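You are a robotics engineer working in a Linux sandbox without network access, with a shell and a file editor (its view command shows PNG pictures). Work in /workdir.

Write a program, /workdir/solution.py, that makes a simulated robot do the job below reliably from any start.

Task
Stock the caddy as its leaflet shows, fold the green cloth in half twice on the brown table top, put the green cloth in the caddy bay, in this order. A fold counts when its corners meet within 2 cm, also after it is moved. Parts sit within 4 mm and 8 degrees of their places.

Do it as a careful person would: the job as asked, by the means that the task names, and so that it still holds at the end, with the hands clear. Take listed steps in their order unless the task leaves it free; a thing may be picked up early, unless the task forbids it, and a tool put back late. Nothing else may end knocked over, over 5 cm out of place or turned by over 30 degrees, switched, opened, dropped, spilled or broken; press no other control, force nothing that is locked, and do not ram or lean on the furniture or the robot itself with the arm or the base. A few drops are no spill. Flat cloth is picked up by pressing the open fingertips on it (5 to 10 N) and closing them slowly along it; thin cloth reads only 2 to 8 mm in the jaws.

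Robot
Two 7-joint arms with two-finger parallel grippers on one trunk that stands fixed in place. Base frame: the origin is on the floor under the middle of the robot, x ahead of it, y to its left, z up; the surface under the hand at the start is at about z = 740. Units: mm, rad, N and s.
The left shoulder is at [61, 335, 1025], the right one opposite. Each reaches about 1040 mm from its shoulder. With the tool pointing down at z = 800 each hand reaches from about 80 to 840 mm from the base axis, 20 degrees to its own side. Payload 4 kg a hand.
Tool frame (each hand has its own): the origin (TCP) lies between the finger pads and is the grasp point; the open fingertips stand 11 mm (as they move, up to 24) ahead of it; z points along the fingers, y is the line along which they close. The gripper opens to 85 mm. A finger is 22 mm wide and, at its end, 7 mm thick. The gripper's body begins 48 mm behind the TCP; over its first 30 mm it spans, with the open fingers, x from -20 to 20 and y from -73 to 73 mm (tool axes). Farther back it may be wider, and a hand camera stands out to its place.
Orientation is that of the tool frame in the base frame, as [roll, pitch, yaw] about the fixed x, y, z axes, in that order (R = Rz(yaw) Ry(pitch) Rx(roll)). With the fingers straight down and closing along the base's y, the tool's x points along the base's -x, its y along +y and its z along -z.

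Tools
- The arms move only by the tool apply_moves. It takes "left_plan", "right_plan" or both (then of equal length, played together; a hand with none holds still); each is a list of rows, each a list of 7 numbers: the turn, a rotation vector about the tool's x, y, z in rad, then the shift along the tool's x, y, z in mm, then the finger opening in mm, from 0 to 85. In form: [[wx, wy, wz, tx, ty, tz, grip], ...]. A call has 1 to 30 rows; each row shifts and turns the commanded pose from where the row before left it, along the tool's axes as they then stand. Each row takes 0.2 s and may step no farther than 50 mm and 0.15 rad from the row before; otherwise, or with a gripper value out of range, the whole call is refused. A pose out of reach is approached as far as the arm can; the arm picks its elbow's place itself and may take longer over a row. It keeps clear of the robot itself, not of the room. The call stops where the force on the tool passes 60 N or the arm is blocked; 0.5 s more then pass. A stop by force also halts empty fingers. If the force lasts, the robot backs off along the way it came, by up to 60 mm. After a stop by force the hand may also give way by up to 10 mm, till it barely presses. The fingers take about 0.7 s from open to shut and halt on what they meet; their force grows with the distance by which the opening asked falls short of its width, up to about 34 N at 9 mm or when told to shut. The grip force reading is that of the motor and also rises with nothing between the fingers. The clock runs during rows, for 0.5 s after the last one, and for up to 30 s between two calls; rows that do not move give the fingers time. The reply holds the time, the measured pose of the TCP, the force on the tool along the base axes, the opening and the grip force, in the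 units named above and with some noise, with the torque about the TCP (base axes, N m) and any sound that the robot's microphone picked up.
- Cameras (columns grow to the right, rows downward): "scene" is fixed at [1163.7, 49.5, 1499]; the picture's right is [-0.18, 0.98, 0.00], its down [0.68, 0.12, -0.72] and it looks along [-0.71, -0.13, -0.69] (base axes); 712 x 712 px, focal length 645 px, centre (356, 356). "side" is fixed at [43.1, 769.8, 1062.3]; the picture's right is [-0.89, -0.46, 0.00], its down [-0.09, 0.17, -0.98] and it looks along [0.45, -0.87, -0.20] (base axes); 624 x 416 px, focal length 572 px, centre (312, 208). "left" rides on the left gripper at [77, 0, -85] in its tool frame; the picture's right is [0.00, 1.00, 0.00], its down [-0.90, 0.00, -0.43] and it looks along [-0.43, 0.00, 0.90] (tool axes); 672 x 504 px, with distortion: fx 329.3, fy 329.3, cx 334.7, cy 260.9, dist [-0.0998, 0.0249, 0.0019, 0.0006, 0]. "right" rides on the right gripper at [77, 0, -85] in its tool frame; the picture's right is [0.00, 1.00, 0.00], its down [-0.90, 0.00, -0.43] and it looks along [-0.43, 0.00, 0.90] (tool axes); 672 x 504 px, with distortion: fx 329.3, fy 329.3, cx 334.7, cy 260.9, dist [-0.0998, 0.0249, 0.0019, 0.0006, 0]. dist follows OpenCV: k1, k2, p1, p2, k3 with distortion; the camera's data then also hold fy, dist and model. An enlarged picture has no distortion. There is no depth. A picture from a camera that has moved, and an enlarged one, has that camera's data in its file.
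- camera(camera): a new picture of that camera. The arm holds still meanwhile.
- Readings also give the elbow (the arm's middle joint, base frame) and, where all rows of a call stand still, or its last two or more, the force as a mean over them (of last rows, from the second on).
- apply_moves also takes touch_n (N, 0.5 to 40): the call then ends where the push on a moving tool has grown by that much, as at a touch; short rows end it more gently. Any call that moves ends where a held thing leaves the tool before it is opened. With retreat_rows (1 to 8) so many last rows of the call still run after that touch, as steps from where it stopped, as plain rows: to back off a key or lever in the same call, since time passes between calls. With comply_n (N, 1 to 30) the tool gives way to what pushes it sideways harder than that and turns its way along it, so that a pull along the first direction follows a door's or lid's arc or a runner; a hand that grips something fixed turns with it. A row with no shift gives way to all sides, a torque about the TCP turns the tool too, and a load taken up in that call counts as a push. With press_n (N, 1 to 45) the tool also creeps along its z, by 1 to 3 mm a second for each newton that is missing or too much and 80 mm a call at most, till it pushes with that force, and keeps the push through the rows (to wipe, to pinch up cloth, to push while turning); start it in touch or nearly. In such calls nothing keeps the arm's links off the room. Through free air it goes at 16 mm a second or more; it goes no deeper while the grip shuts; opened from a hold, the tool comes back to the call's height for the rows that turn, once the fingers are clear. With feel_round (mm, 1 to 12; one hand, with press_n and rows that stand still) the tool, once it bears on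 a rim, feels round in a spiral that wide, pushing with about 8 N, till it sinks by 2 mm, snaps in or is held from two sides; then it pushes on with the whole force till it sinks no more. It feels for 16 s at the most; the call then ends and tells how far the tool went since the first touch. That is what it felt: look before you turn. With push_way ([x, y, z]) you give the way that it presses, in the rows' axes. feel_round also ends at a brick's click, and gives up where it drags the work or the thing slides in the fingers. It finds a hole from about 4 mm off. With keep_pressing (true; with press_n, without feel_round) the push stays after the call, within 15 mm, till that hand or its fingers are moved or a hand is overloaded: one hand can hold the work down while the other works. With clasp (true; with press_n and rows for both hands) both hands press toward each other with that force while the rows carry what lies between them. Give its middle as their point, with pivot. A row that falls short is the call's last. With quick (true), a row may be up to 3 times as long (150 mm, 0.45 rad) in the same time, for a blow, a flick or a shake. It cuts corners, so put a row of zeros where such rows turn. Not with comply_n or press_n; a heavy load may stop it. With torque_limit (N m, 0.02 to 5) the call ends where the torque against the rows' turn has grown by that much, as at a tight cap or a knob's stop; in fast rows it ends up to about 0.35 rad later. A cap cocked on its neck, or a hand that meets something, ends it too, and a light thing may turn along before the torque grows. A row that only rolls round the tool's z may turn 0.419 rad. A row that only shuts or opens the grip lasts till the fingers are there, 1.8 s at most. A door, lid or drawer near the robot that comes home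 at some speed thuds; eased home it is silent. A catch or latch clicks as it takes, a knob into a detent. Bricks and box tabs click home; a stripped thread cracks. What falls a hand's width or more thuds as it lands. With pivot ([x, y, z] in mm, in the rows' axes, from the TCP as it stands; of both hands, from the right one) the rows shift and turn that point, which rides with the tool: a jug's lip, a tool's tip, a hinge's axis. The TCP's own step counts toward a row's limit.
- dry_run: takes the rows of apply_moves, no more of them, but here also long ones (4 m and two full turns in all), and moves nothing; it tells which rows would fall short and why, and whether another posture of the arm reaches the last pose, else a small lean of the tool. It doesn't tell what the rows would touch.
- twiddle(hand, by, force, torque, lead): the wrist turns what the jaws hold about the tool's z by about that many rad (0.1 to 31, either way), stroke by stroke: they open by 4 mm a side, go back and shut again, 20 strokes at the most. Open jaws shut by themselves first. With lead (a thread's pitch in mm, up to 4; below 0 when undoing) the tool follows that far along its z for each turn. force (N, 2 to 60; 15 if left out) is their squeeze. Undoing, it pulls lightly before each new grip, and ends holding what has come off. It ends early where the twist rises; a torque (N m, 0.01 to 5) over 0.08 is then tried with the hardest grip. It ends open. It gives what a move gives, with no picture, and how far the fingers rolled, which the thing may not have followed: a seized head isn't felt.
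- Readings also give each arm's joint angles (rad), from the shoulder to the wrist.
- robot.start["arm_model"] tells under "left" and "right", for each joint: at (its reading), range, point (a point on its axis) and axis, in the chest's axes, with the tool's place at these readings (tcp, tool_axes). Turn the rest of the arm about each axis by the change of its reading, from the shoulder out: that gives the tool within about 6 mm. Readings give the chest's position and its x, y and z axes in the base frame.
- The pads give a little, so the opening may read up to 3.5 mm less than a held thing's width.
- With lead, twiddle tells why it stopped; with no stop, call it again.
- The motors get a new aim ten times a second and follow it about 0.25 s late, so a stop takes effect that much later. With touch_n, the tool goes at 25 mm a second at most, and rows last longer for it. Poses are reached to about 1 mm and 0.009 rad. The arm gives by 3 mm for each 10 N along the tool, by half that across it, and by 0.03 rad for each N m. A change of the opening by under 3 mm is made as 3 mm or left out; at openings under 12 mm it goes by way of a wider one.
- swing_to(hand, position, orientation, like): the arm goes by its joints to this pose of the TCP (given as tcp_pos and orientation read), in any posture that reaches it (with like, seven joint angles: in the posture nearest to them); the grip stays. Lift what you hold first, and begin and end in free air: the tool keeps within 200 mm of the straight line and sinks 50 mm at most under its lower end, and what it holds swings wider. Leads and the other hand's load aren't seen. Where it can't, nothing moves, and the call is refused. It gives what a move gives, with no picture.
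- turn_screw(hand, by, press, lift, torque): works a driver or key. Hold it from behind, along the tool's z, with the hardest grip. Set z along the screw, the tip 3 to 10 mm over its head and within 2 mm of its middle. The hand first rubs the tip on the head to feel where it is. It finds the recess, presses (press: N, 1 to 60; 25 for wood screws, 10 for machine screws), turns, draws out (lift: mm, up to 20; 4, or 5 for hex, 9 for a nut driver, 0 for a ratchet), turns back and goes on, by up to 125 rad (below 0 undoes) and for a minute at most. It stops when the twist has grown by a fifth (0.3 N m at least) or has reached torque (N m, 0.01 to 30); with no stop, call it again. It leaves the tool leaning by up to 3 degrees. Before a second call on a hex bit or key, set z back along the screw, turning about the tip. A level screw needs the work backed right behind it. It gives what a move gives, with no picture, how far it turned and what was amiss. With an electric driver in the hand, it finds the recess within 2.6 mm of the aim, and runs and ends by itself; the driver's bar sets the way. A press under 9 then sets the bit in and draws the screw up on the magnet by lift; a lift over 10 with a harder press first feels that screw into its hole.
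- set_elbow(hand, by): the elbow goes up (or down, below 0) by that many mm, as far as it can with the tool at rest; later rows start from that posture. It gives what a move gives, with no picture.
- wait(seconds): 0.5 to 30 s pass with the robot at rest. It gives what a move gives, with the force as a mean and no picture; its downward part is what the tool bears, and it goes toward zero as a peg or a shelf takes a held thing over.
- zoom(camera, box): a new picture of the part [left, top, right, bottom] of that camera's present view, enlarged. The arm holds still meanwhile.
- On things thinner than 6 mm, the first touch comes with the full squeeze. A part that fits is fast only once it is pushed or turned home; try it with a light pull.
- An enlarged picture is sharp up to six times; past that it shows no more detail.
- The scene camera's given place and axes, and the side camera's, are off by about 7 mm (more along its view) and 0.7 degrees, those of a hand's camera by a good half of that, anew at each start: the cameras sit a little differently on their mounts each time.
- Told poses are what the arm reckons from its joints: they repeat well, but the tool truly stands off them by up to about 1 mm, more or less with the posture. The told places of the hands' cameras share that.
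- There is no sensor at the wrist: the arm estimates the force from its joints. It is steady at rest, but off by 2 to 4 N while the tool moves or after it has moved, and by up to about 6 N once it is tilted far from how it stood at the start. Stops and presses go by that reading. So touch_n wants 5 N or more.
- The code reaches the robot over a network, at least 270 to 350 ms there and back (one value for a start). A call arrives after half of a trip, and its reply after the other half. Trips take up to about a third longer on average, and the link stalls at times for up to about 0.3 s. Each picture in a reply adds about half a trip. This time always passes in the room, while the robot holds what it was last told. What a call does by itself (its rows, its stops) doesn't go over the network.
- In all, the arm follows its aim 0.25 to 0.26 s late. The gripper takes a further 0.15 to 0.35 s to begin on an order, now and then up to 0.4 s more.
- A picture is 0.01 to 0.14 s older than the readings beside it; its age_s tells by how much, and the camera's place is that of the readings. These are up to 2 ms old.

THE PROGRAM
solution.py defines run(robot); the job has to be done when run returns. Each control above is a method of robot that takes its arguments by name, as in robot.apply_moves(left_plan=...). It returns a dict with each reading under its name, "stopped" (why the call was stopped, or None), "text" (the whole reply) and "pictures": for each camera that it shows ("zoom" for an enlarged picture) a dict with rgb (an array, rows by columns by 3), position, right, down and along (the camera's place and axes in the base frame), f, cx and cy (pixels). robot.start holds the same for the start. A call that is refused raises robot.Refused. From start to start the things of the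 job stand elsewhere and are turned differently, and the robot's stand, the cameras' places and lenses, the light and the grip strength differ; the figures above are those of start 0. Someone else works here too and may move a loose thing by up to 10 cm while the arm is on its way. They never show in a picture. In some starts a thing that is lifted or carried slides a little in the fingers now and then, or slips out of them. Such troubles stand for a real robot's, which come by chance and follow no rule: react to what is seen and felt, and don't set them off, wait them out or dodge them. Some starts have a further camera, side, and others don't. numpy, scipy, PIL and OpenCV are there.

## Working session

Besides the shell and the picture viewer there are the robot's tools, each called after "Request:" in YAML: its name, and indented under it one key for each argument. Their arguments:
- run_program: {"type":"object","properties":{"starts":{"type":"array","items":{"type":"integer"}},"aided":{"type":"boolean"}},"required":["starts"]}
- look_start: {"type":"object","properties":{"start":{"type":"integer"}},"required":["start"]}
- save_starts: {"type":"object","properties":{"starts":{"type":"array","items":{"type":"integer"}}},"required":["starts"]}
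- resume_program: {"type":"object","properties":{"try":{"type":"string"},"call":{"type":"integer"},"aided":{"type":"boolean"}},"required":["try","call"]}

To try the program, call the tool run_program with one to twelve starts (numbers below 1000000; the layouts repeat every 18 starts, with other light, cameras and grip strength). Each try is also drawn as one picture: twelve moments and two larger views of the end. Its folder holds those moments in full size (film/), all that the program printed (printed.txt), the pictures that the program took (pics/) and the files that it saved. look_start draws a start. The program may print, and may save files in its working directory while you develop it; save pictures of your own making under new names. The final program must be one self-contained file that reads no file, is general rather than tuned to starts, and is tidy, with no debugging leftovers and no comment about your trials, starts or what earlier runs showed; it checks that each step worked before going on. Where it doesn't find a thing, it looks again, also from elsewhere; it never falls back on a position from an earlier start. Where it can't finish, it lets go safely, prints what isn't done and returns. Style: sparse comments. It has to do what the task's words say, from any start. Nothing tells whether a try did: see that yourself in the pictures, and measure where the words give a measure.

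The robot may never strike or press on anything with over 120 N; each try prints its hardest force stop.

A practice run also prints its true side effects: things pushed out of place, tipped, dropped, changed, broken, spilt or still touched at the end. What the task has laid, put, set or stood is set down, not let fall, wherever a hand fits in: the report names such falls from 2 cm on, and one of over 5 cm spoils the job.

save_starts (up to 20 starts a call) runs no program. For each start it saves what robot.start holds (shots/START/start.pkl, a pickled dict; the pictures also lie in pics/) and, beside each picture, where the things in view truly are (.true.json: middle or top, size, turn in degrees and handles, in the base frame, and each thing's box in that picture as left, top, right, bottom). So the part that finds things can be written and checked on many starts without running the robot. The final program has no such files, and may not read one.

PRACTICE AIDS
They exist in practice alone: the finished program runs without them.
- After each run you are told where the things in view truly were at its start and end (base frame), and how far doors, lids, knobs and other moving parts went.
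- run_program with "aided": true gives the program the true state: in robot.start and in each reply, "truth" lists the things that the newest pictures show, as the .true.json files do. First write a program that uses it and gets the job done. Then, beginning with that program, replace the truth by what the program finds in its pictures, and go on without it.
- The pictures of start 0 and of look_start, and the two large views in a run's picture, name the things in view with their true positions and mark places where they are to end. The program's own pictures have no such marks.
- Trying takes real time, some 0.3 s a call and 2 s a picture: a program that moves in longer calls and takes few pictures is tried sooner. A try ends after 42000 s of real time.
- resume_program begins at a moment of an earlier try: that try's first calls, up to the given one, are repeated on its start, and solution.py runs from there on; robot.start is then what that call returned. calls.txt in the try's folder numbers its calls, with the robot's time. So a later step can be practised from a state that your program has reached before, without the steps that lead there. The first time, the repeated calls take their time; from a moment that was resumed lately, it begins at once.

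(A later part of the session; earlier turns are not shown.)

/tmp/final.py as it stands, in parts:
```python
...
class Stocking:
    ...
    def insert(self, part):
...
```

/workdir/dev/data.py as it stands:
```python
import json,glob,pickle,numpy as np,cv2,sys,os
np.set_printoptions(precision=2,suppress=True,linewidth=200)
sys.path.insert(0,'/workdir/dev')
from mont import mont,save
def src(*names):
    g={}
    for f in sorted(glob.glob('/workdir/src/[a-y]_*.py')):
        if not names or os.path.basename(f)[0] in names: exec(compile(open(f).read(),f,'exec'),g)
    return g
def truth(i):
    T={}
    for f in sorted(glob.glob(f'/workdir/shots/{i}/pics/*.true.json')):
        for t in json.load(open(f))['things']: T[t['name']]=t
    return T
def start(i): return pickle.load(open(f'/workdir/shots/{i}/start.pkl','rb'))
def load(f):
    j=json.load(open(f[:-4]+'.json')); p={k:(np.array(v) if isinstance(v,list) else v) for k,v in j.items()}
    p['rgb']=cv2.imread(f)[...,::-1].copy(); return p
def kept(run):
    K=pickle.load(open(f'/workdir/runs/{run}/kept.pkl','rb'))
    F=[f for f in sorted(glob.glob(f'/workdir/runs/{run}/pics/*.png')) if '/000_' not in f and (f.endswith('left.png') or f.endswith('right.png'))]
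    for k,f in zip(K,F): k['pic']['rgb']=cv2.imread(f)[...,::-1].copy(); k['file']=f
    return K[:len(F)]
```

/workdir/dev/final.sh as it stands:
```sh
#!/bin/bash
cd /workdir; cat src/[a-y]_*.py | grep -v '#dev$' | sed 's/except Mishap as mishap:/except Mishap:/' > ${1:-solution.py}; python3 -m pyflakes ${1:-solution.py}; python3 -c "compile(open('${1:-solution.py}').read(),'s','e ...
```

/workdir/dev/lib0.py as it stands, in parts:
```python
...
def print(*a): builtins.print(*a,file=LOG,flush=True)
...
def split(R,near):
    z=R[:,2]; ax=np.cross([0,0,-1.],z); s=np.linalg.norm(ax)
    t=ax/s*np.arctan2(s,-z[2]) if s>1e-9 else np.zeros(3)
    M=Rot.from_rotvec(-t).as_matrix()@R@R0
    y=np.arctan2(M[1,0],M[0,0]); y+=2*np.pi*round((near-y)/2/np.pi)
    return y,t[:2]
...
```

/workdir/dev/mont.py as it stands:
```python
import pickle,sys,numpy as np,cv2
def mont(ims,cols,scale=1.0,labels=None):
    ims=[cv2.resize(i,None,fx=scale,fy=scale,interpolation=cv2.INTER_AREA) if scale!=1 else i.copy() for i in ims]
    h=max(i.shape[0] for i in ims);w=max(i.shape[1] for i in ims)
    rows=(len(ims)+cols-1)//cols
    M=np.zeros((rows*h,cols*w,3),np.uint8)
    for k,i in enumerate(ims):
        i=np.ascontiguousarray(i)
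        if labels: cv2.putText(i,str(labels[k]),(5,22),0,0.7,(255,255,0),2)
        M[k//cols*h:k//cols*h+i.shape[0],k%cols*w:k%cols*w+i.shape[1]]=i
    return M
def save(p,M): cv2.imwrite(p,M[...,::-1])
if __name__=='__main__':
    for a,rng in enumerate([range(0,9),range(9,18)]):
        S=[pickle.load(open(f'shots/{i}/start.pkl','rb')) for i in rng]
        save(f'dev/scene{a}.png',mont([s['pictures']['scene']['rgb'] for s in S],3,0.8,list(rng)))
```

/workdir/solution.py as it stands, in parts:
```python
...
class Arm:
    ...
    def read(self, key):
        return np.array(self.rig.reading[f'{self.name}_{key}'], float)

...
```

```bash
cd /workdir; cat src/d_parts.py src/f_stock.py | grep -v '#dev$'
```

```text
# ---------------------------------------------------------------- the parts

class Part:
    """A round part. Its mark is the cylinder (colour, radius, from and to what height) by which it is seen."""

    def __init__(self, name, radius, height, mark, hold, seat):
        self.name, self.radius, self.height = name, radius, height
        self.tone, self.mark = mark[0], mark[1:]
        self.mark_middle, self.hold, self.seat = (mark[2] + mark[3]) / 2, hold, seat
        self.reversible = seat[2] == Caddy.BLOCK
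        self.entry = Caddy.PEG_TOP if self.reversible else Caddy.BLOCK
        self.foot, self.axis, self.in_camera, self.seated = None, Z, None, False

    def rims(self, foot, axis, mark=None):
        radius, low, high = mark or self.mark
        a = unit(np.cross(axis, X if abs(axis[0]) < 0.7 else Y))
        rim = radius * ring(48) @ np.array([a, np.cross(axis, a), axis])
        return np.r_[foot + low * axis + rim, foot + high * axis + rim]

    def body(self, foot, axis, margin=0):
        return self.rims(foot, axis, (self.radius + margin, -margin, self.height + margin))

    @property
    def standing(self):
        return self.axis[2] > 0.96


def leaflet_parts():
    """The parts in the order of the leaflet's steps, each with its seat in the caddy."""
    return [Part('filler tub', 24.5, 42, ('red', 24.4, 34.2, 41.7), 25, (*Caddy.HOLES[0][:2], Caddy.FLOOR)),
            Part('roller sleeve', 17, 76, ('yellow', 16.7, 1.7, 76.1), 44, (*Caddy.PEG, Caddy.BLOCK)),
            Part('stain bottle', 14.5, 66, ('grey', 10.4, 51.3, 66), 24, (*Caddy.HOLES[1][:2], Caddy.FLOOR))]


def fit_part(view, part, placing, spread, reaches=(5, 2.5, 1.5)):
    """Fits the mark's silhouette; placing(x) gives (foot, axis). Gives them and the share of the edge that agrees."""
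    ways, axes, x = ring(60), view.pose()[1], np.zeros(len(spread))

    def extremes(x):
        rims = part.rims(*placing(x))
        d = view.local(rims)
        out = d / d[:, 2:] @ ways.T
        return rims[out.argmax(0)], out.max(0), d[:, 2].mean()

    for reach in reaches:
        points, _, depth = extremes(x)
        # The glossy cap has no steady colour of its own: close by, any edge will do.
        image = view.shades if part.tone == 'grey' and reach <= 3 else view.contrast(part.tone)
        hits, sound = view.edges(points, ways @ axes.T, image, reach, 7)
        if sound.sum() < 12:
            return (*placing(x), 0.0)
        d = view.local(hits)
        seen = (d / d[:, 2:] * ways).sum(1)
        fit = least_squares(lambda x: np.r_[((extremes(x)[1] - seen) * depth)[sound], x / spread], x,
                            loss='cauchy', f_scale=reach / 5, x_scale=spread)
        x = fit.x
    agree = (abs(fit.fun[:sound.sum()]) < 0.5 + depth / 500).sum() / max(view.shows(points).sum(), 24)
    return (*placing(x), agree)


def guess_part(view, part, floor, leaning):
    """Poses (foot, axis) that would explain a blob of the mark's colour: leaning, or else standing or lying."""
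    if leaning:
        axes = np.concatenate([np.sin(a) * ring(16) + np.cos(a) * Z for a in (0.35, 0.7, 1.0, 1.3)])
        stances = [(None, z, axes) for z in range(755, 840, 7)]
    else:
        stances = [(level, level + rise, axes) for level in (TABLE, Caddy.FLOOR, Caddy.BLOCK)
                   for rise, axes in ((part.mark_middle, [Z]), (part.radius, ring(36)))]
    mask = cv2.morphologyEx(view.tone(part.tone).astype(np.uint8), cv2.MORPH_OPEN, np.ones((3, 3)))
    for contour in cv2.findContours(mask, cv2.RETR_EXTERNAL, cv2.CHAIN_APPROX_SIMPLE)[0]:
        blob = cv2.convexHull(contour).astype(np.float32) + 0.5
        m = cv2.moments(blob)
        if m['m00'] < 40 or cv2.contourArea(contour) < 0.5 * m['m00']:
            continue
        ray = view.ray([m['m10'] / m['m00'], m['m01'] / m['m00']])
        for level, z, axes in stances:
            mark = view.lift(ray, z)
            borne = max(map(floor, mark + 45 * ring(6))) > TABLE if leaning else floor(mark) == level
            if not (borne and 250 < mark[0] < 1050 and abs(mark[1]) < 750 and view.shows(mark)):
                continue
            for axis in axes:
                foot = mark - part.mark_middle * axis
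                if leaning and not -4 < foot[2] - part.radius * np.hypot(*axis[:2]) - TABLE < 30:
                    continue
                shape = view.hull(part.rims(foot, axis))
                common = cv2.intersectConvexConvex(shape, blob)[0]
                if common > (0.35 if leaning else 0.5) * (cv2.contourArea(shape) + m['m00'] - common):
                    yield foot, axis


def evidence(view, part, foot, axis):
    """How much more of the mark's colour the picture has inside its silhouette than just round it."""
    shape = view.hull(part.rims(foot, axis))[:, 0] - 0.5
    low = np.maximum(shape.min(0).astype(int) - 12, 0)
    high = np.maximum(shape.max(0).astype(int) + 13, 0)
    window = np.s_[low[1]:high[1], low[0]:high[0]]
    clear, colour = view.clear[window], view.tone(part.tone)[window]
    if not clear.any():
        return 0.0
    inside = cv2.fillConvexPoly(np.zeros(clear.shape, np.uint8), ((shape - low) * 16).astype(np.int32), 1, shift=4)
    around = clear & (cv2.dilate(inside, np.ones((17, 17))) > cv2.dilate(inside, np.ones((3, 3))))
    inside = clear & (inside > 0)
    if not around.any() or inside.sum() <= 0.4 * cv2.contourArea(shape):
        return 0.0
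    return float(colour[inside].mean() - 1.5 * colour[around].mean())


def flanks(view, part, foot, axis):
    """How far the picture has an edge along both sides of the body, from 0 to 1."""
    side = unit(np.cross(axis, foot - view.eye))
    line = foot + np.linspace(0.08, 0.7, 12)[:, None] * part.height * axis
    share = 1.0
    for way in (side, -side):
        points = line[:, None] + (part.radius + np.linspace(-2.4, 2.4, 5))[:, None] * way
        shades = view.sample(points, view.shades)
        step = np.linalg.norm(shades[:, 2:] - shades[:, :-2], axis=-1).max(1)
        share *= np.mean(np.clip((step - 3) / 8, 0, 1) * view.shows(points[:, 2]))
    return float(share)


def spot_part(views, part, floor):
    """The pose (foot, axis) on which two pictures from different places agree best, or None."""
    def colour(pose):
        scores = sorted(evidence(view, part, *pose) for view in views)
        return (scores[-1] + 2 * scores[-2]) / 3

    def merit(pose):
        return colour(pose) + np.mean([flanks(view, part, *pose) for view in views])

    def moved(pose, turn, shift=0):
        axis = rotation(turn) @ pose[1]
        return pose[0] + part.mark_middle * (pose[1] - axis) + shift, axis

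    def guesses(leaning):
        return [pose for view in views for pose in guess_part(view, part, floor, leaning)]

    def polished(pose):
        for size, way in product((1, 1, 0.5, 0.5), np.eye(6) * np.repeat([0.12, 3], 3)):
            pose = max((moved(pose, k * way[:3], k * way[3:]) for k in (0, size, -size)), key=merit)
        return pose

    best = max(guesses(False), key=lambda pose: colour(pose) + 0.06 * pose[1][2], default=None)
    if best and not best[1][2]:
        best = max((moved(best, a * Z) for a in np.radians(range(0, 360, 5))), key=merit)
    if not (best and (colour(best) > 0.62 if best[1][2] else merit(best) > 1.2)):
        likely = [pose for pose in guesses(True) if colour(pose) > 0.15]
        leaning = max(map(polished, sorted(likely, key=merit)[-5:]), key=merit, default=None)
        if leaning and merit(leaning) > 1.1 and leaning[1][2] < 0.96:
            best = leaning
        elif not best or colour(best) < 0.45 and merit(best) < 1.0:
            return None
    return moved(best, np.pi * Z) if part.reversible and best[1][1] > 0 and best[1][2] < 0.1 else best

# ---------------------------------------------------------------- stocking

def hand_points(grip):
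    """Points on the outside of the fingers, the gripper and its camera, in the tool frame."""
    tip, half = tip_reach(grip), grip / 2
    points = [(x * wide, y * side, z) for x in (-1, 0, 1) for y in (-1, 1) for wide, side, z in (
        (11, half, tip), (11, half + 8, tip), (11, half + 11, tip - 18), (12, half + 16, tip - 35), (16, half + 27, tip - 48),
        (20, 63 + grip / 8, -52), (20, 63 + grip / 8, -80), (20, 30, -48))]
    points += [(*p[:2], z) for p in 45 * ring(12) for z in (-80, -120)]
    points += [(x, y, -72) for x in (45, 65, 95) for y in (-46, -23, 0, 23, 46)]
    return np.array(points, float)


def clearance(points, posts):
    """Least distance of the points from upright cylinders (place, radius, top)."""
    return min([np.maximum(np.hypot(*(points[:, :2] - place[:2]).T) - radius, points[:, 2] - top).min()
                for place, radius, top in posts] + [99.0])


def upright_tilt(axis):
    """How far the hand leans, away from its camera, when a part with this axis in the tool frame is upright."""
    return np.arctan2(axis[0], -axis[2])


def resting_tilt(axis):
    """The tilt at which the hand sets such a part down: upright if it can lean that far, else lying."""
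    if abs(axis[1]) > 0.7:
        return 0.0
    tilt = upright_tilt(axis)
    return tilt if abs(tilt) < 0.7 else wrap(tilt + np.pi / 2, np.pi)


class Stocking:
    """Finds the caddy and the parts and seats them, with the right hand. `held` is (foot, axis) in the tool frame."""
    LEEWAY = 18  # Room under a carried part: enough if it slides in the fingers, little to fall if it slips out.

    def __init__(self, rig):
        self.rig, self.arm, self.parts = rig, rig.right, leaflet_parts()
        self.caddy, self.held, self.span, self.misses = None, None, 0, 0

    def views_round(self, place):
        turns = (-1, 0, 1) if self.arm.pose()[3] < np.pi else (1, 0, -1)
        return [self.arm.look_at(place - 35 * k * Y, np.pi + k * np.pi / 2, 400) for k in turns]

    def survey(self):
        """Finds the caddy and the parts beside it, and sets the hand camera's mount by the caddy."""
        arm, views = self.arm, self.rig.start_views()
        self.rig.left.swing(self.rig.left.home)
        older = [view for view in views if view.mount is arm.mount]
        guess = spot_caddy(older) or spot_caddy(views)
        arm.swing(arm.vantage(guess.centre if guess else arm.position, np.pi, 400))
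        for attempt in range(4):
            views = self.views_round((guess.centre if guess else at((560, -300 + 150 * attempt), 0)) + 95 * Y)
            guess = spot_caddy(views)
            self.caddy = guess and fit_caddy(guess, views + older, (14, 8, 4, 3), arm.mount)
            if self.caddy:
                self.spot_parts(views)
                return
            arm.mount[:], older = 0, []
            guess = guess or spot_caddy(self.rig.fixed_views())
        raise Failed('the caddy was not found')

    def refit(self, views, guess=None):
        """Sharpens the caddy's place; tells whether the pictures show it where it was, or where guessed."""
        covers = [part.body(part.foot, part.axis, 3) for part in self.parts if part.foot is not None]
        caddy = fit_caddy(guess or self.caddy, views, (14, 8, 4, 3) if guess else (5, 3, 2), covers=covers)
        if caddy:
            self.caddy = caddy
            for part in self.parts:
                part.foot = caddy.point(*part.seat) if part.seated else part.foot
        return caddy is not None

    def find_caddy(self):
        for offset in (0, 150 * Y, -150 * Y):
            views = self.views_round(self.caddy.centre + offset)
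            if self.refit(views, spot_caddy(views)):
                return
        raise Failed('the caddy was not found again')

    def spot_parts(self, views):
        """Notes where the pictures show the parts that are still loose; gives those."""
        poses = {part: spot_part(views, part, self.caddy.floor) for part in self.parts if not part.seated}
        for part, pose in poses.items():
            part.foot, part.axis = pose or (part.foot, part.axis)
        return [part for part, pose in poses.items() if pose]

    def find(self, part):
        """Looks for the part where it was last seen, and then over the rest of the table."""
        places = [self.caddy.centre + offset for offset in (150 * Y, 0, 330 * Y, -200 * Y)]
        for place in places if part.foot is None else [part.foot, *places]:
            views = self.views_round(place)
            if not (self.refit(views) or self.refit(views, spot_caddy(views))):
                self.find_caddy()
            if part in self.spot_parts(views):
                return
        raise Failed(f'the {part.name} was not found')

    def posts(self, but):
        """What stands on the table and on the caddy."""
        posts = [(self.caddy.point(*Caddy.PEG, 0), 8, Caddy.PEG_TOP)]
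        for part in self.parts:
            if part is not but and part.foot is not None:
                top = part.body(part.foot, part.axis)[:, 2].max()
                posts += [(part.foot + k * part.height * part.axis, part.radius, top) for k in (0, 0.5, 1)]
        return posts

    def room(self, part, position, yaw, lean, grip):
        """How much room the hand has in this pose."""
        points = position + hand_points(grip) @ attitude(yaw, lean).T
        own = self.caddy.own(points)
        outside = (abs(own[:, :2]) - Caddy.HALF).max(1)
        inside = np.min([own[:, 0] - Caddy.BAY[0], Caddy.BAY[1] - own[:, 0], Caddy.BAY[2] - abs(own[:, 1])], 0)
        above = 2 * (own[:, 2] - np.where(own[:, 0] < Caddy.BAY[0] - 8, Caddy.BLOCK, Caddy.RIM))
        # The leaflet may stand right behind a far part, leaning back.
        behind = max(part.body(part.foot, part.axis, 8)[:, 0].max(), self.caddy.centre[0] + Caddy.HALF[0] + 20)
        return min(clearance(points, self.posts(part)), np.max([outside, inside, above], 0).min(),
                   (behind + 0.4 * (points[:, 2] - TABLE) - points[:, 0]).min())

    def grasps(self, part):
        """Ways to take the part: the TCP's place, the yaw, the tilt and the span between the jaws."""
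        across = 2 * part.radius
        if part.standing:
            for yaw, tilt in product(np.arange(24) * np.pi / 12, np.arange(-4, 5) * 0.15):
                yield part.foot + Z * (part.hold + tip_reach(across) * np.cos(tilt) + 11 * abs(tilt)), yaw, tilt, across
            return
        ways = list(product(range(0, 4, 1 if part.axis[2] < 0.25 else 2), np.arange(-2, 3) * 0.25, (0, -1, 1)))
        # To stand a lying part up the hand leans far over its top, and there is room for that only toward the right.
        for quarter, tilt, shift in ways + [(0, 0.95, 0)] * bool(part.axis[1] < -0.8):
            yaw, span = angle_of(part.axis) + quarter * np.pi / 2, part.height if quarter % 2 else across
            along = attitude(yaw, tilt * heading(yaw))[:, 2]
            tip = part.foot + part.axis * part.height / 2 + 8 * along + shift * (4 if quarter % 2 else 9) * heading(yaw)
            tip[2] = max(tip[2], part.body(part.foot, part.axis)[:, 2].min() + 5 + 11 * np.sin(abs(tilt)))
            yield tip - tip_reach(span) * along, yaw, tilt, span

    def best_grasp(self, part):
        """The one with most room, or None. The hand leans only as far as the reach asks, or to stand the part up."""
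        options = []
        for position, yaw, tilt, span in self.grasps(part):
            lean = tilt * heading(yaw)
            axis = part.axis @ attitude(yaw, lean)
            if self.arm.reaches(position + 60 * Z, yaw, lean) and -0.65 < resting_tilt(axis) < 0.9:
                room = self.room(part, position, yaw, lean, min(span + 18, 85))
                stands = -axis[2] > 0.78 and room > 4
                turn = abs(self.arm.roll(position, yaw, lean) - np.pi)
                merit = min(room, 20) + 40 * stands - 25 * abs(tilt) - 12 * (span == part.height) - turn
                options += [(merit, position, yaw, tilt, span)] * bool(room > 3)
        return max(options, key=lambda o: o[0])[1:] if options else None

    def nudge(self, part):
        """Draws the part away from the caddy's walls with the shut fingertips on top of it."""
        arm, caddy, middle = self.arm, self.caddy, part.foot + 0.45 * part.height * part.axis
        own, top = caddy.own(middle)[:2], middle[2] + (0.55 * part.height if part.standing else part.radius)
        high = part.body(part.foot, part.axis)[:, 2].max() + 25 - top
        out = own - np.clip(own, np.negative(Caddy.HALF), Caddy.HALF)
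        way = unit(caddy.axes[:, :2] @ out if out.any() else at(caddy.bay - middle, 0))
        goal = at(middle, top + tip_reach(0))
        yaws = [yaw for yaw in angle_of(way) + np.arange(4) * np.pi / 2 if arm.reaches(goal + 65 * Z, yaw)]
        if not yaws:
            raise Failed(f'the {part.name} is out of reach')
        yaw = max(yaws, key=lambda a: min(self.room(part, goal, a, LEVEL, 0), 6) + 9 * abs(heading(a) @ way))
        arm.fly(goal + high * Z, yaw, grip=0)
        arm.go(dict(to=goal - 8 * Z), touch_n=6, step=3)
        arm.go(dict(by=22 * way), dict(by=40 * Z), step=5)

    def seat_yaw(self, part):
        """The yaw with most room at the part's seat."""
        options = []
        for yaw in self.caddy.pose[2] + np.arange(0, 2 * np.pi, np.pi / 8):
            lean = upright_tilt(self.held[1]) * heading(yaw)
            position = self.caddy.point(*part.seat) - attitude(yaw, lean) @ self.held[0]
            if self.arm.reaches(position + 80 * Z, yaw, lean):
                room = self.room(part, position, yaw, lean, 2 * part.radius + 14)
                inward = -heading(yaw) @ unit(self.caddy.centre - at(position, 0))
                options.append((min(room, 18) + 3 * inward - abs(self.arm.roll(position, yaw, lean) - np.pi), yaw))
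        if not options:
            raise Mishap(f'the seat of the {part.name} is out of reach')
        return max(options)[1]

    def measure(self, view, part, reaches):
        """Sharpens the part's place; tells whether the picture shows it there."""
        mark = part.foot + part.mark_middle * part.axis

        def placing(x):
            axis = rotation(x[2] * Z) @ part.axis
            return mark + at(x, 0) - part.mark_middle * axis, axis

        # A mark that is about as long as it is wide tells nothing of the direction.
        swing = 0.01 if abs(part.mark[2] - part.mark[1] - 2 * part.mark[0]) > 20 else 1e-4
        foot, axis, agree = fit_part(view, part, placing, np.array([2, 2, swing]) * reaches[0], reaches)
        if agree > 0.3:
            part.foot, part.axis = foot, axis
        return agree > 0.3 and evidence(view, part, foot, axis) > 0.3

    def pick(self, part, position, yaw, tilt, span):
        arm, self.span = self.arm, span
        lean, middle = tilt * heading(yaw), part.height / 2
        offset = position - part.foot - middle * part.axis
        above = Z * (part.body(part.foot, part.axis)[:, 2].max() + 18 + tip_reach(self.span) - position[2])
        arm.fly(arm.pulled_in(at(position, CRUISE), lean), yaw, lean, grip=min(self.span + 18, 85))
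        for reaches in ((9, 5, 2.5), (4, 2.5, 1.5)):
            if not self.measure(arm.look(), part, reaches):
                raise Mishap(f'the {part.name} is not where it was')
            position = part.foot + middle * part.axis + offset
            arm.go(dict(to=position + above))
        if arm.go(dict(to=position + above - 10 * Z), dict(to=position), touch_n=12):
            raise Mishap(f'the hand met something on its way to the {part.name}')
        arm.go(dict(grip=self.span - 7), rest=2)
        if not self.holding():
            raise Mishap(f'the {part.name} is not in the jaws')
        view = arm.look()
        self.measure(view, part, (3, 2, 1.5))
        self.note_held(view, part)

    def holding(self):
        return -4.5 < self.arm.width - self.span < 4

    def note_held(self, view, part):
        self.held = (part.foot - self.arm.position) @ self.arm.axes, part.axis @ self.arm.axes
        part.in_camera = view.local(part.foot), part.axis @ view.pose()[1]

    def in_hand(self, view, part):
        """Notes how the part now sits in the jaws: as before, unless the picture clearly shows that it slid."""
        if not self.holding():
            raise Mishap(f'the {part.name} slipped')
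        (eye, axes), grasp, across = view.pose(), self.arm.position, self.arm.axes[:, 1]
        foot, axis = eye + axes @ part.in_camera[0], axes @ part.in_camera[1]

        def fit(sunk, tipped):
            def placing(x):
                turn = rotation((tipped + x[2]) * across)
                return grasp + turn @ (foot - grasp) - (sunk + x[0]) * Z + x[1] * np.cross(across, Z), turn @ axis
            return fit_part(view, part, placing, np.array([4, 3, 0.05]), (3, 2, 1.5))

        now = fit(0, 0)
        for tips in ([0], np.arange(-3, 4) * 0.1):
            if now[2] < 0.7:
                best = max((fit(sunk, tipped) for sunk in range(0, 21, 3) for tipped in tips),
                           key=lambda f: f[2] - np.linalg.norm(f[0] - foot) / 200)
                now = best if best[2] > now[2] + 0.15 else now
        part.foot, part.axis = now[:2] if now[2] > 0.7 and np.linalg.norm(now[0] - foot) > 2 else (foot, axis)
        self.note_held(view, part)

    def ground(self, part, points):
        """The least height at which to pass each of these places."""
        over_caddy = (abs(self.caddy.own(points)[..., :2]) < np.add(Caddy.HALF, 12)).all(-1)
        heights = np.where(over_caddy, Caddy.RIM + self.LEEWAY, TABLE + 9)
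        for place, radius, top in self.posts(part):
            near = np.linalg.norm((points - place)[..., :2], axis=-1) < radius + 11
            heights = np.maximum(heights, (top + self.LEEWAY) * near)
        return heights

    def carry(self, part, foot, yaw, tilt):
        """Takes the held part's foot to that place by the lowest way: straight, or round by the bay."""
        arm, lean = self.arm, tilt * heading(yaw)
        start = arm.pose()
        end = arm.changed(start, dict(to=foot - attitude(yaw, lean) @ self.held[0], yaw=yaw, lean=lean))
        core = np.linspace(self.held[0], self.held[0] + part.height * self.held[1], 5)
        points, shares = np.r_[hand_points(self.span), part.body(*self.held), core], np.linspace(0, 1, 41)[:, None]

        def route(bow, turned):
            poses = start + (end - start) * np.where(np.arange(8) < 3, shares, np.minimum(shares / turned, 1))
            poses[:, :3] += bow * np.sin(np.pi * shares ** 1.5) * self.caddy.axes[:, 0]
            way = np.array([at(p, 0) + points @ attitude(p[3], p[4:7]).T for p in poses])
            poses[:, 2] = maximum_filter1d((self.ground(part, way) - way[..., 2]).max(1), 9)
            return poses[::4]

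        def cost(poses):
            legs = np.diff(poses, axis=0)
            rows = np.maximum(np.linalg.norm(legs[:, :3], axis=1) / 35, np.linalg.norm(legs[:, 3:7], axis=1) / 0.14)
            reached = all(arm.reaches(p[:3], p[3], p[4:7]) for p in poses[1:-1])
            return not reached, rows @ (poses[1:, 2] - TABLE - np.linalg.norm(self.held[0]) + 10) ** 2

        poses = min((route(*way) for way in product((0, 40, 80, 120, 160), (0.5, 1))), key=cost)
        arm.go(*[dict(to=p[:3], yaw=p[3], lean=p[4:7]) for p in (*poses, end)], step=35)

    def line_up(self, part):
        """Brings the part over its seat, until a picture shows both as they were thought to be."""
        confirmed = False
        for _ in range(5):
            held, above = self.held, self.caddy.point(*part.seat[:2], max(part.entry, Caddy.RIM) + self.LEEWAY)
            self.carry(part, above, self.seat_yaw(part), upright_tilt(held[1]))
            view = self.arm.look()
            self.in_hand(view, part)
            if not (self.refit([view]) or confirmed):
                self.find_caddy()
                confirmed = dist(self.caddy.point(*part.seat), above) < 2
            elif np.linalg.norm(self.held[0] - held[0]) < 4 and abs(upright_tilt(self.held[1]) - upright_tilt(held[1])) < 0.07:
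                return
        raise Mishap(f'the {part.name} could not be lined up with its seat')

    def insert(self, part):
        arm, seat = self.arm, self.caddy.point(*part.seat)
        goal, depth = seat - arm.axes @ self.held[0], part.entry - seat[2]
        arm.go(dict(to=goal + Z * (depth + 5)))
        touched = arm.go(dict(to=goal + Z * (depth + 3)), dict(to=goal), touch_n=8, step=4)
        if touched and arm.position[2] - goal[2] > 5:
            self.rig.play({arm: [[0] * 6 + [arm.grip]] * 3}, press_n=10, feel_round=3, push_way=(-Z @ arm.axes).tolist())
        return arm.position[2] - goal[2] < min(depth - 4, 12)

    def release(self, part):
        part.foot, part.axis = self.arm.position + self.arm.axes @ self.held[0], self.arm.axes @ self.held[1]
        self.held = None
        self.arm.go(dict(grip=min(self.span + 12, 85)))
        self.arm.go(dict(by=Z * (part.height - part.hold + 25)))

    def set_in_bay(self, part):
        """Sets the held part down in the bay: upright if it can be, else lying with its top toward the right."""
        middle, tilt = self.caddy.bay, resting_tilt(self.held[1])
        axes = {yaw: attitude(yaw, tilt * heading(yaw)) @ self.held[1] for yaw in np.pi * np.array([1.5, 1.25, 1, 0.75, 0.5])}
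        yaw = min(axes, key=lambda a: (not self.arm.reaches(middle + 90 * Z, a, tilt * heading(a)), round(2 * axes[a][1])))
        foot = middle - at(part.height / 2 * axes[yaw], part.body(np.zeros(3), axes[yaw])[:, 2].min())
        self.carry(part, foot + 40 * Z, yaw, tilt)
        self.arm.go(dict(by=-20 * Z))
        self.arm.go(dict(by=-24 * Z), touch_n=7, step=4)
        self.release(part)

    def sits(self, view, part):
        self.refit([view])
        seat = self.caddy.point(*part.seat)
        foot, _, agree = fit_part(view, part, lambda x: (seat + x, Z), np.array([4, 4, 0.7]), (3, 2, 1.5))
        return agree > 0.4 and dist(foot, seat) < 4 and -9 < foot[2] - seat[2] < 6

    def advance(self, part):
        """One round with the part: stands it up if it has fallen over, else seats it. Tells whether it then sits."""
        if dist(part.foot, self.caddy.point(*part.seat)) < 10:
            if self.sits(self.arm.look_at(part.foot, self.caddy.pose[2] + np.pi, 240), part):
                return True
        grasp = self.best_grasp(part)
        self.misses += 1
        if grasp is None or self.misses % 3 == 0:
            self.nudge(part)
            return False
        self.pick(part, *grasp)
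        self.misses = 0
        if not part.standing:
            self.set_in_bay(part)
            return False
        for _ in range(3):
            self.line_up(part)
            if self.insert(part):
                self.release(part)
                return self.sits(self.arm.look(), part)
        raise Mishap(f'the {part.name} does not go into its seat')

    def let_go(self, part):
        """Frees the hand after a mishap; a part that it still holds is set down first."""
        if self.held is not None and self.holding():
            self.set_in_bay(part)
        self.held = None
        self.arm.go(dict(grip=min(self.span + 18, 85)))

    def stock(self, part):
        for attempt in range(14):
            try:
                if attempt or part.foot is None:
                    self.let_go(part)
                    self.find(part)
                if self.advance(part):
                    part.seated, part.foot, part.axis = True, self.caddy.point(*part.seat), Z
                    return
            except Mishap as mishap:
                continue
        self.let_go(part)
        raise Failed(f'the {part.name} could not be seated')
```

```bash
cd /workdir; dev/final.sh; cat > dev/lint.py <<'E'
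import ast,sys,builtins,re,symtable
s=open(sys.argv[1]).read(); t=ast.parse(s)
loads={n.id for n in ast.walk(t) if isinstance(n,ast.Name) and isinstance(n.ctx,ast.Load)}|{n.attr for n in ast.walk(t) if isinstance(n,ast.Attribute) and isinstance(n.ctx,ast.Load)}
for n in ast.walk(t):
    if isinstance(n,(ast.FunctionDef,ast.ClassDef)) and n.name not in loads and not n.name.startswith('__'): print('unused def',n.name)
    if isinstance(n,ast.alias) and (n.asname or n.name) not in loads: print('unused import',n.name)
    if isinstance(n,ast.Attribute) and isinstance(n.ctx,ast.Store) and n.attr not in loads: print('unused attr',n.attr,n.lineno)
    if isinstance(n,ast.Name) and isinstance(n.ctx,ast.Store) and n.id not in loads and n.id!='_': print('unused name',n.id,n.lineno)
    if isinstance(n,ast.FunctionDef):
        L={m.id for m in ast.walk(n) if isinstance(m,ast.Name) and isinstance(m.ctx,ast.Load)}
        for m in ast.walk(n):
            if isinstance(m,ast.Name) and isinstance(m.ctx,ast.Store) and m.id not in L and m.id!='_': print('unused local',n.name,m.id,m.lineno)
            if isinstance(m,ast.arg) and m.arg not in L and m.arg not in('self','_'): print('unused arg',n.name,m.arg)
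            if isinstance(m,ast.ExceptHandler) and m.name and m.name not in L: print('unused exc',n.name,m.name)
top=symtable.symtable(s,'s','exec'); G={x.get_name() for x in top.get_symbols() if x.is_assigned() or x.is_imported() or x.is_namespace()}|set(dir(builtins))
def walk(tb):
    for x in tb.get_symbols():
        if x.is_global() and x.is_referenced() and x.get_name() not in G: print('UNDEFINED',x.get_name(),tb.get_name())
    for c in tb.get_children(): walk(c)
walk(top)
for i,l in enumerate(s.split('\n'),1):
    if len(l)>120: print('long',i,len(l))
E
python3 dev/lint.py solution.py; grep -n "note(\|gaps(\|peek(\|AIDED\|VAR\|truth" solution.py
```

```text
1455 solution.py
unused def run
unused local stow rig 1400
long 786 126
long 1066 127
long 1076 121
long 1088 126
long 1089 123
long 1273 124
long 1287 122
long 1306 123
long 1323 123
long 1362 127
long 1383 122
long 1422 130
python3.13: No module named pyflakes
```

```bash
cd /workdir; grep -h MISHAP runs/02[0-5]_*/log.txt runs/03*/log.txt | sed 's/row [0-9]*/row N/' | cut -c1-110 | sort | uniq -c | sort -rn; ls -d runs/02[0-5]_* runs/03* | wc -l; awk 'length>120{print FILENAME": "FNR": "$0}' src/*.py | grep -v '#dev$'; sed -n 1,60p runs/030_start251/log.txt | cut -c1-150
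```

```text
     20 MISHAP a move was stopped: stopped in row N (right hand): the held thing left the tool; the commanded pose is 
     14 MISHAP the filler tub could not be lined up with its seat
      6 MISHAP the filler tub is not where it was
      2 MISHAP the filler tub is not in the jaws
      1 MISHAP the stain bottle slipped
      1 MISHAP the stain bottle is not where it was
      1 MISHAP the stain bottle does not go into its seat
      1 MISHAP the right hand fell short of a pose
      1 MISHAP the hand met something on its way to the stain bottle
      1 MISHAP a move was stopped: stopped in row N (right hand): the force on the tool passed its limit at 60 N (the 
94
src/f_stock.py: 8:         (11, half, tip), (11, half + 8, tip), (11, half + 11, tip - 18), (12, half + 16, tip - 35), (16, half + 27, tip - 48),
src/f_stock.py: 297:             elif np.linalg.norm(self.held[0] - held[0]) < 4 and abs(upright_tilt(self.held[1]) - upright_tilt(held[1])) < 0.07:
src/f_stock.py: 308:             self.rig.play({arm: [[0] * 6 + [arm.grip]] * 3}, press_n=10, feel_round=3, push_way=(-Z @ arm.axes).tolist())
src/f_stock.py: 321:         axes = {yaw: attitude(yaw, tilt * heading(yaw)) @ self.held[1] for yaw in np.pi * np.array([1.5, 1.25, 1, 0.75, 0.5])}
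src/f_stock.py: 322:         yaw = min(axes, key=lambda a: (not self.arm.reaches(middle + 90 * Z, a, tilt * heading(a)), round(2 * axes[a][1])))
src/g_fold.py: 136:         out = next((out for out in np.arange(0, 0.6, 0.1) if right.reaches(at(grips[right], 800), -np.pi / 2, -out * across)
src/g_fold.py: 151:         return {arm: [dict(tip=at(crease - short * inward + s * (half - 11 * outs[arm]) * along, z), yaw=turn - np.pi / 2,
src/g_fold.py: 171:         That is measured `inset` from its left end or, if below 0, from its right. Gives the outline, corners and point."""
src/g_fold.py: 190:         """The right hand scoops up the edge that stands out at this point and shuts on it. Gives the fingertips' place."""
src/g_fold.py: 233:         for share, z, lean, roll in ((0.05, 27, -0.05, 0.25), (0.225, 82, 0, 0.9), (0.425, 118, 0, 1.5), (0.575, 118, 0.24, 2),
src/g_fold.py: 256:         right.go(dict(by=60 * Z), *[dict(tip=up, axes=edgewise(turn, 1.35 - 0.17 * k, 0, 0.7 * k)) for k in (3, 2, 1, 0)])
src/g_fold.py: 297:         arm.go(*[over_bay(*p) for p in ((-122, 215, 0.1, 0.3), (-122, 160, 0.1, 0.3), (-90, 125, 0.25, 0.5), (-50, 95, 0.45, 0.7),
VAR 17 {'far': 20, 'extra': 15}
STEP find the caddy t 0.0 wall 0
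    flat filler [0. 0. 1.] 0.97 1.97
    flat roller [0. 0. 1.] 0.81 1.64
    flat stain  [0. 0. 1.] 0.72 1.55
   spot [0. 0. 1.] filler pic 2 err [ 1.9 -0.3  0. ] tilt 0 t 26.0
   spot [0. 0. 1.] roller pic 2 err [-1.   2.6  0. ] tilt 0 t 26.0
   spot [0. 0. 1.] stain  pic 2 err [ 0.8 -1.8  0. ] tilt 0 t 26.0
STEP seat the filler tub t 26.0 wall 79
  grasp merit 60
   measure 0.98 0.97 filler pic 3 err [ 0.9 -1.8  0. ] tilt 0 t 30.7
   measure 1.00 0.97 filler pic 4 err [ 1.3 -2.2  0. ] tilt 0 t 32.6
grip filler tub 48.8 21.5 tilt 0.0 yaw 3.4
   measure 1.00 0.98 filler pic 5 err [ 0.9 -1.4  0. ] tilt 0 t 38.9
  route 9 9 48 48 48 48 48 48 48 48 48
  in hand [-0.2  0.   0.1] [ 0.1 -0.1 -0. ] 0.94 48.8
   held filler pic 6 err [ 0.1 -0.7  0.8] tilt 0 t 43.0
  caddy [-0.8 -0.6  0. ]
  down False [ 0.4 -0.3  0.5] [-0.9 -1.1 -1.2]
  caddy [-0.3 -0.1  0. ]
   sits 1.00 [ 0.5 -0.7  0.5] filler pic 7 err [ 0.4 -1.3  0.5] tilt 0 t 49.3
STEP seat the roller sleeve t 49.3 wall 174
  grasp merit 60
   measure 0.70 0.95 roller pic 8 err [ 1.6 -1.3  0. ] tilt 0 t 53.0
   measure 0.57 0.96 roller pic 9 err [ 1.  -1.8  0. ] tilt 0 t 54.6
grip roller sleeve 34.8 21.3 tilt 0.0 yaw 3.67
   measure 0.33 0.99 roller pic 10 err [ 0.8 -1.1  0. ] tilt 0 t 61.7
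  route 8 8 8 47 65 65 66 66 84 85 85
  in hand [ 0.1  0.  -0. ] [-0.1 -0.   0. ] 0.95 34.8
   held roller pic 11 err [ 0.3 -1.3  0.1] tilt 1 t 65.9
  caddy [0.2 0.6 0. ]
  down False [0.1 0.  0.4] [-2.6 -0.7 -1.5]
  caddy [ 0. -0.  0.]
   sits 0.85 [ 0.6  0.2 -0.6] roller pic 12 err [-0.3 -0.7 -0.6] tilt 0 t 73.9
STEP seat the stain bottle t 73.9 wall 281
  grasp merit 59
   measure 0.95 0.60 stain  pic 13 err [ 0.2 -1.4  0. ] tilt 0 t 77.9
   measure 0.98 0.50 stain  pic 14 err [ 0.2 -1.8  0. ] tilt 0 t 79.8
grip stain bottle 28.8 21.3 tilt 0.0 yaw 4.45
   measure 1.00 -0.09 stain  pic 15 err [ 0.  -2.4  0. ] tilt 0 t 87.4
  route 48 48 48 48 48 48 48 48 48 48 48
  in hand [-21.9   0.   -6.1] [-0.4 25.8 -6.1] 0.89 28.5
   held stain  pic 16 err [-0.3 -8.9  7. ] tilt 0 t 93.1
  caddy [-0.4 -0.3  0. ]
  route 49 49 49 49 49 49 49 49 49 49 48
  in hand [-0.6 -0.   0.5] [ 0.1  0.2 -0. ] 0.89 28.5
   held stain  pic 17 err [ -2.9 -10.7   2.6] tilt 27 t 97.2
  caddy [0.5 0.1 0. ]
STOP stopped in row 3 (right hand): the force on the tool changed by as much as was asked; the commanded pose now lies on the row's line, as far along
  down True [ 0.2 -0.3 20.2] [-2.1 -0.4 -1.6]
  felt [ 3.1 -0.7 18.6]
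  route 48 48 48 48 48 48 48 48 48 48 48
  in hand [ 6.5  0.  -0. ] [-0. -0.  0.] 0.97 28.8
   held stain  pic 18 err [-1.4 -4.7  5.2] tilt 11 t 121.2
  caddy [-0.2  1.8  0. ]
  route 47 47 47 47 47 47 47 47 47 47 47
  in hand [-0.5 -0.   0.5] [ 0.1  0.1 -0. ] 0.97 28.8
   held stain  pic 19 err [-2.6 -4.   4.9] tilt 11 t 125.3
  caddy [-0.3 -0.4  0. ]
STOP stopped in row 3 (right hand): the force on the tool changed by as much as was asked; the commanded pose now lies on the row's line, as far along
```

```bash
cd /workdir; sed -n 60,110p runs/030_start251/log.txt | cut -c1-150; cat > dev/t41.py <<'E'
import sys; sys.path.insert(0,'dev')
from data import *
K=kept('030_start251')
ims=[cv2.resize(K[i]['pic']['rgb'][200:504,186:486],None,fx=2,fy=2,interpolation=cv2.INTER_CUBIC) for i in (15,16,17,18,19,20)]
save('dev/a.png',mont(ims,3,0.9,[15,16,17,18,19,20]))
E
python3 dev/t41.py; grep -h "in hand" -A1 runs/02[35]_*/log.txt runs/03*/log.txt | grep -v "^--" | paste - - | awk '{gsub(/[\[\]]/," "); s=$3*$3+$4*$4+$5*$5; if (s>4) print}' | cut -c1-170
```

```text
STOP stopped in row 3 (right hand): the force on the tool changed by as much as was asked; the commanded pose now lies on the row's line, as far along
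  down True [ 0.6 -0.2 20.4] [-1.9 -0.3 -2.5]
  felt [ 1.7  1.3 20.3]
  route 88 88 88 47 47 47 47 47 47 47 47
  in hand [ 0.  -0.   0.7] [0.2 0.2 0. ] 1.0 28.8
   held stain  pic 20 err [-2.3 -3.9  4.2] tilt 10 t 149.7
  caddy [0.1 0.6 0. ]
STOP stopped in row 3 (right hand): the force on the tool changed by as much as was asked; the commanded pose now lies on the row's line, as far along
  down True [-0.1 -0.1 19.9] [-1.5 -0.8 -1.7]
  felt [-1.8 -1.7 19. ]
MISHAP the stain bottle does not go into its seat
  route 88 88 48 48 48 48 48 48 48 48 47
STOP stopped in row 6 (right hand): the force on the tool changed by as much as was asked; the commanded pose now lies on the row's line, as far along
  caddy [0.9 1.6 0. ]
    flat stain  [0. 0. 1.] 0.74 1.74
   spot [0. 0. 1.] stain  pic 24 err [ 0.4 -1.   0. ] tilt 0 t 195.3
  grasp merit 60
   measure 1.00 0.80 stain  pic 25 err [ 0.5 -1.3  0. ] tilt 0 t 200.1
   measure 1.00 0.83 stain  pic 26 err [ 0.4 -1.5  0. ] tilt 0 t 201.8
grip stain bottle 28.5 21.3 tilt 0.0 yaw 3.14
   measure 1.03 0.94 stain  pic 27 err [ 0.3 -1.8  0. ] tilt 0 t 209.2
  route 48 48 48 48 48 48 48 48 48 48 48
  in hand [-0.3  0.  -0.1] [-0.   0.2  0. ] 0.97 28.5
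   held stain  pic 28 err [-0.4 -1.3 -0.1] tilt 0 t 215.4
  caddy [-0.9  0.   0. ]
  down False [ 1.1 -0.3  0.2] [-2.1 -2.5 -0.9]
  caddy [0.4 0.4 0. ]
   sits 0.97 [ 1.4 -1.5 -2.6] stain  pic 29 err [ 0.8 -1.9 -2.6] tilt 0 t 222.1
STEP fold the cloth once t 222.1 wall 1233
cloth [ 1.7 -0.7  1.9 -0.9  2.1 -0.9  2.6  0.5] [-3.6  1.4  4.7  0.2 -0.4 -0.1]
  edge 14.8 [332.5  59.3 740. ] [57.  0.  0.]
plan 0.0 [469.5 -38.    0. ]
  unmoved 5723 1.0 0.0
  unmoved 6556 1.0 0.0
pinch left [571.3 223.5 765.6] F [-2.4 -0.1  7. ] w 3.2 2.7
pinch right [538.8 -76.5 764.6] F [-3.5 -0.3  7.6] w 2.8 4.6
fold1 [[301, -210, 739], [307, -203, 735], [364, 157, 741], [361, 151, 742]] [ 10   7 366 365 372 358] 755.0 0.54 t 278.8 wall 2066
seen 2 55371 [-27.8  53.8 123.8  44.  182.2 407.2  30.6 416.6]
STEP fold it again t 287.8 wall 2110
seen 2 55309 [-27.9  53.8 123.8  44.4 182.1 407.7  31.  416.6]
  overhang 26.0 0.01
  unmoved 2630 0.996217 0.0
  jaws 2.8 21.5 [-2.6 -2.3  1.6] [ 0.3 -0.4  0.9] [-28.5  55.7 -23.5  62.7  31.5 421.7  28.5 415.7] [ -7.1  77.8 745.5]
clamped [[304, -209, 757], [309, -202, 752], [364, 157, 741], [361, 151, 742]] [ 10   7 365 363 371 357] 757.0 0.54 t 307.4 wall 2281
pinch left [ 441.4 -179.8  765.6] F [-2.6 -3.4 11. ] w 11.2 21.8
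down [[366, 143, 770], [371, 141, 769], [369, 156, 741], [365, 151, 742]] [ 5  6 29 32 32 29] 772.0 0.27 t 325.6 wall 2795
fold2 [[359, 151, 742], [362, 146, 747], [369, 156, 741], [365, 151, 742]] [ 8  6  6 14 11  8] 772.0 0.28 t 333.4 wall 2976
seen 4 28815 [-14.9 236.4 147.1 219.9 185.5 401.5  29.8 414.8]
STEP lay it in the bay t 350.2 wall 3046
seen 4 28786 [-14.6 236.1 146.9 219.7 185.6 401.3  29.5 414.8]
  overhang -20.5 -0.23
  in hand  -12.5   0.1  17.9   -0.1 -0.2  0.   0.9 28.8	   held stain  pic 48 err  -1.7 -0.2 -2.1  tilt 0 t 244.8
  in hand   4.4 -0.  -0.4    0.3 -0.3 -0.   0.78 48.4	   held filler pic 6 err   2.  -3.6  1.9  tilt 5 t 52.5
  in hand  -21.9   0.   -6.1   -0.4 25.8 -6.1  0.89 28.5	   held stain  pic 16 err  -0.3 -8.9  7.   tilt 0 t 93.1
  in hand   6.5  0.  -0.    -0. -0.  0.  0.97 28.8	   held stain  pic 18 err  -1.4 -4.7  5.2  tilt 11 t 121.2
  in hand   1.2 -0.   2.2    0.  -0.3 -0.   0.86 28.5	   held stain  pic 23 err  2.1 1.  0.9  tilt 0 t 124.2
  in hand  1.2 0.  1.9    0.  -0.4 -0.   0.89 28.9	   held stain  pic 16 err  1.2 2.8 1.2  tilt 0 t 98.4
  in hand  -1.3 -0.   3.     0.2 -0.1 -0.   1.0 48.4	   held filler pic 6 err  -2.   0.9 -0.9  tilt 3 t 45.5
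  in hand  -1.1  0.  17.    -0.  0.  0.  0.93 28.4	   held stain  pic 29 err  -0.5 -0.1 -1.1  tilt 1 t 147.3
```

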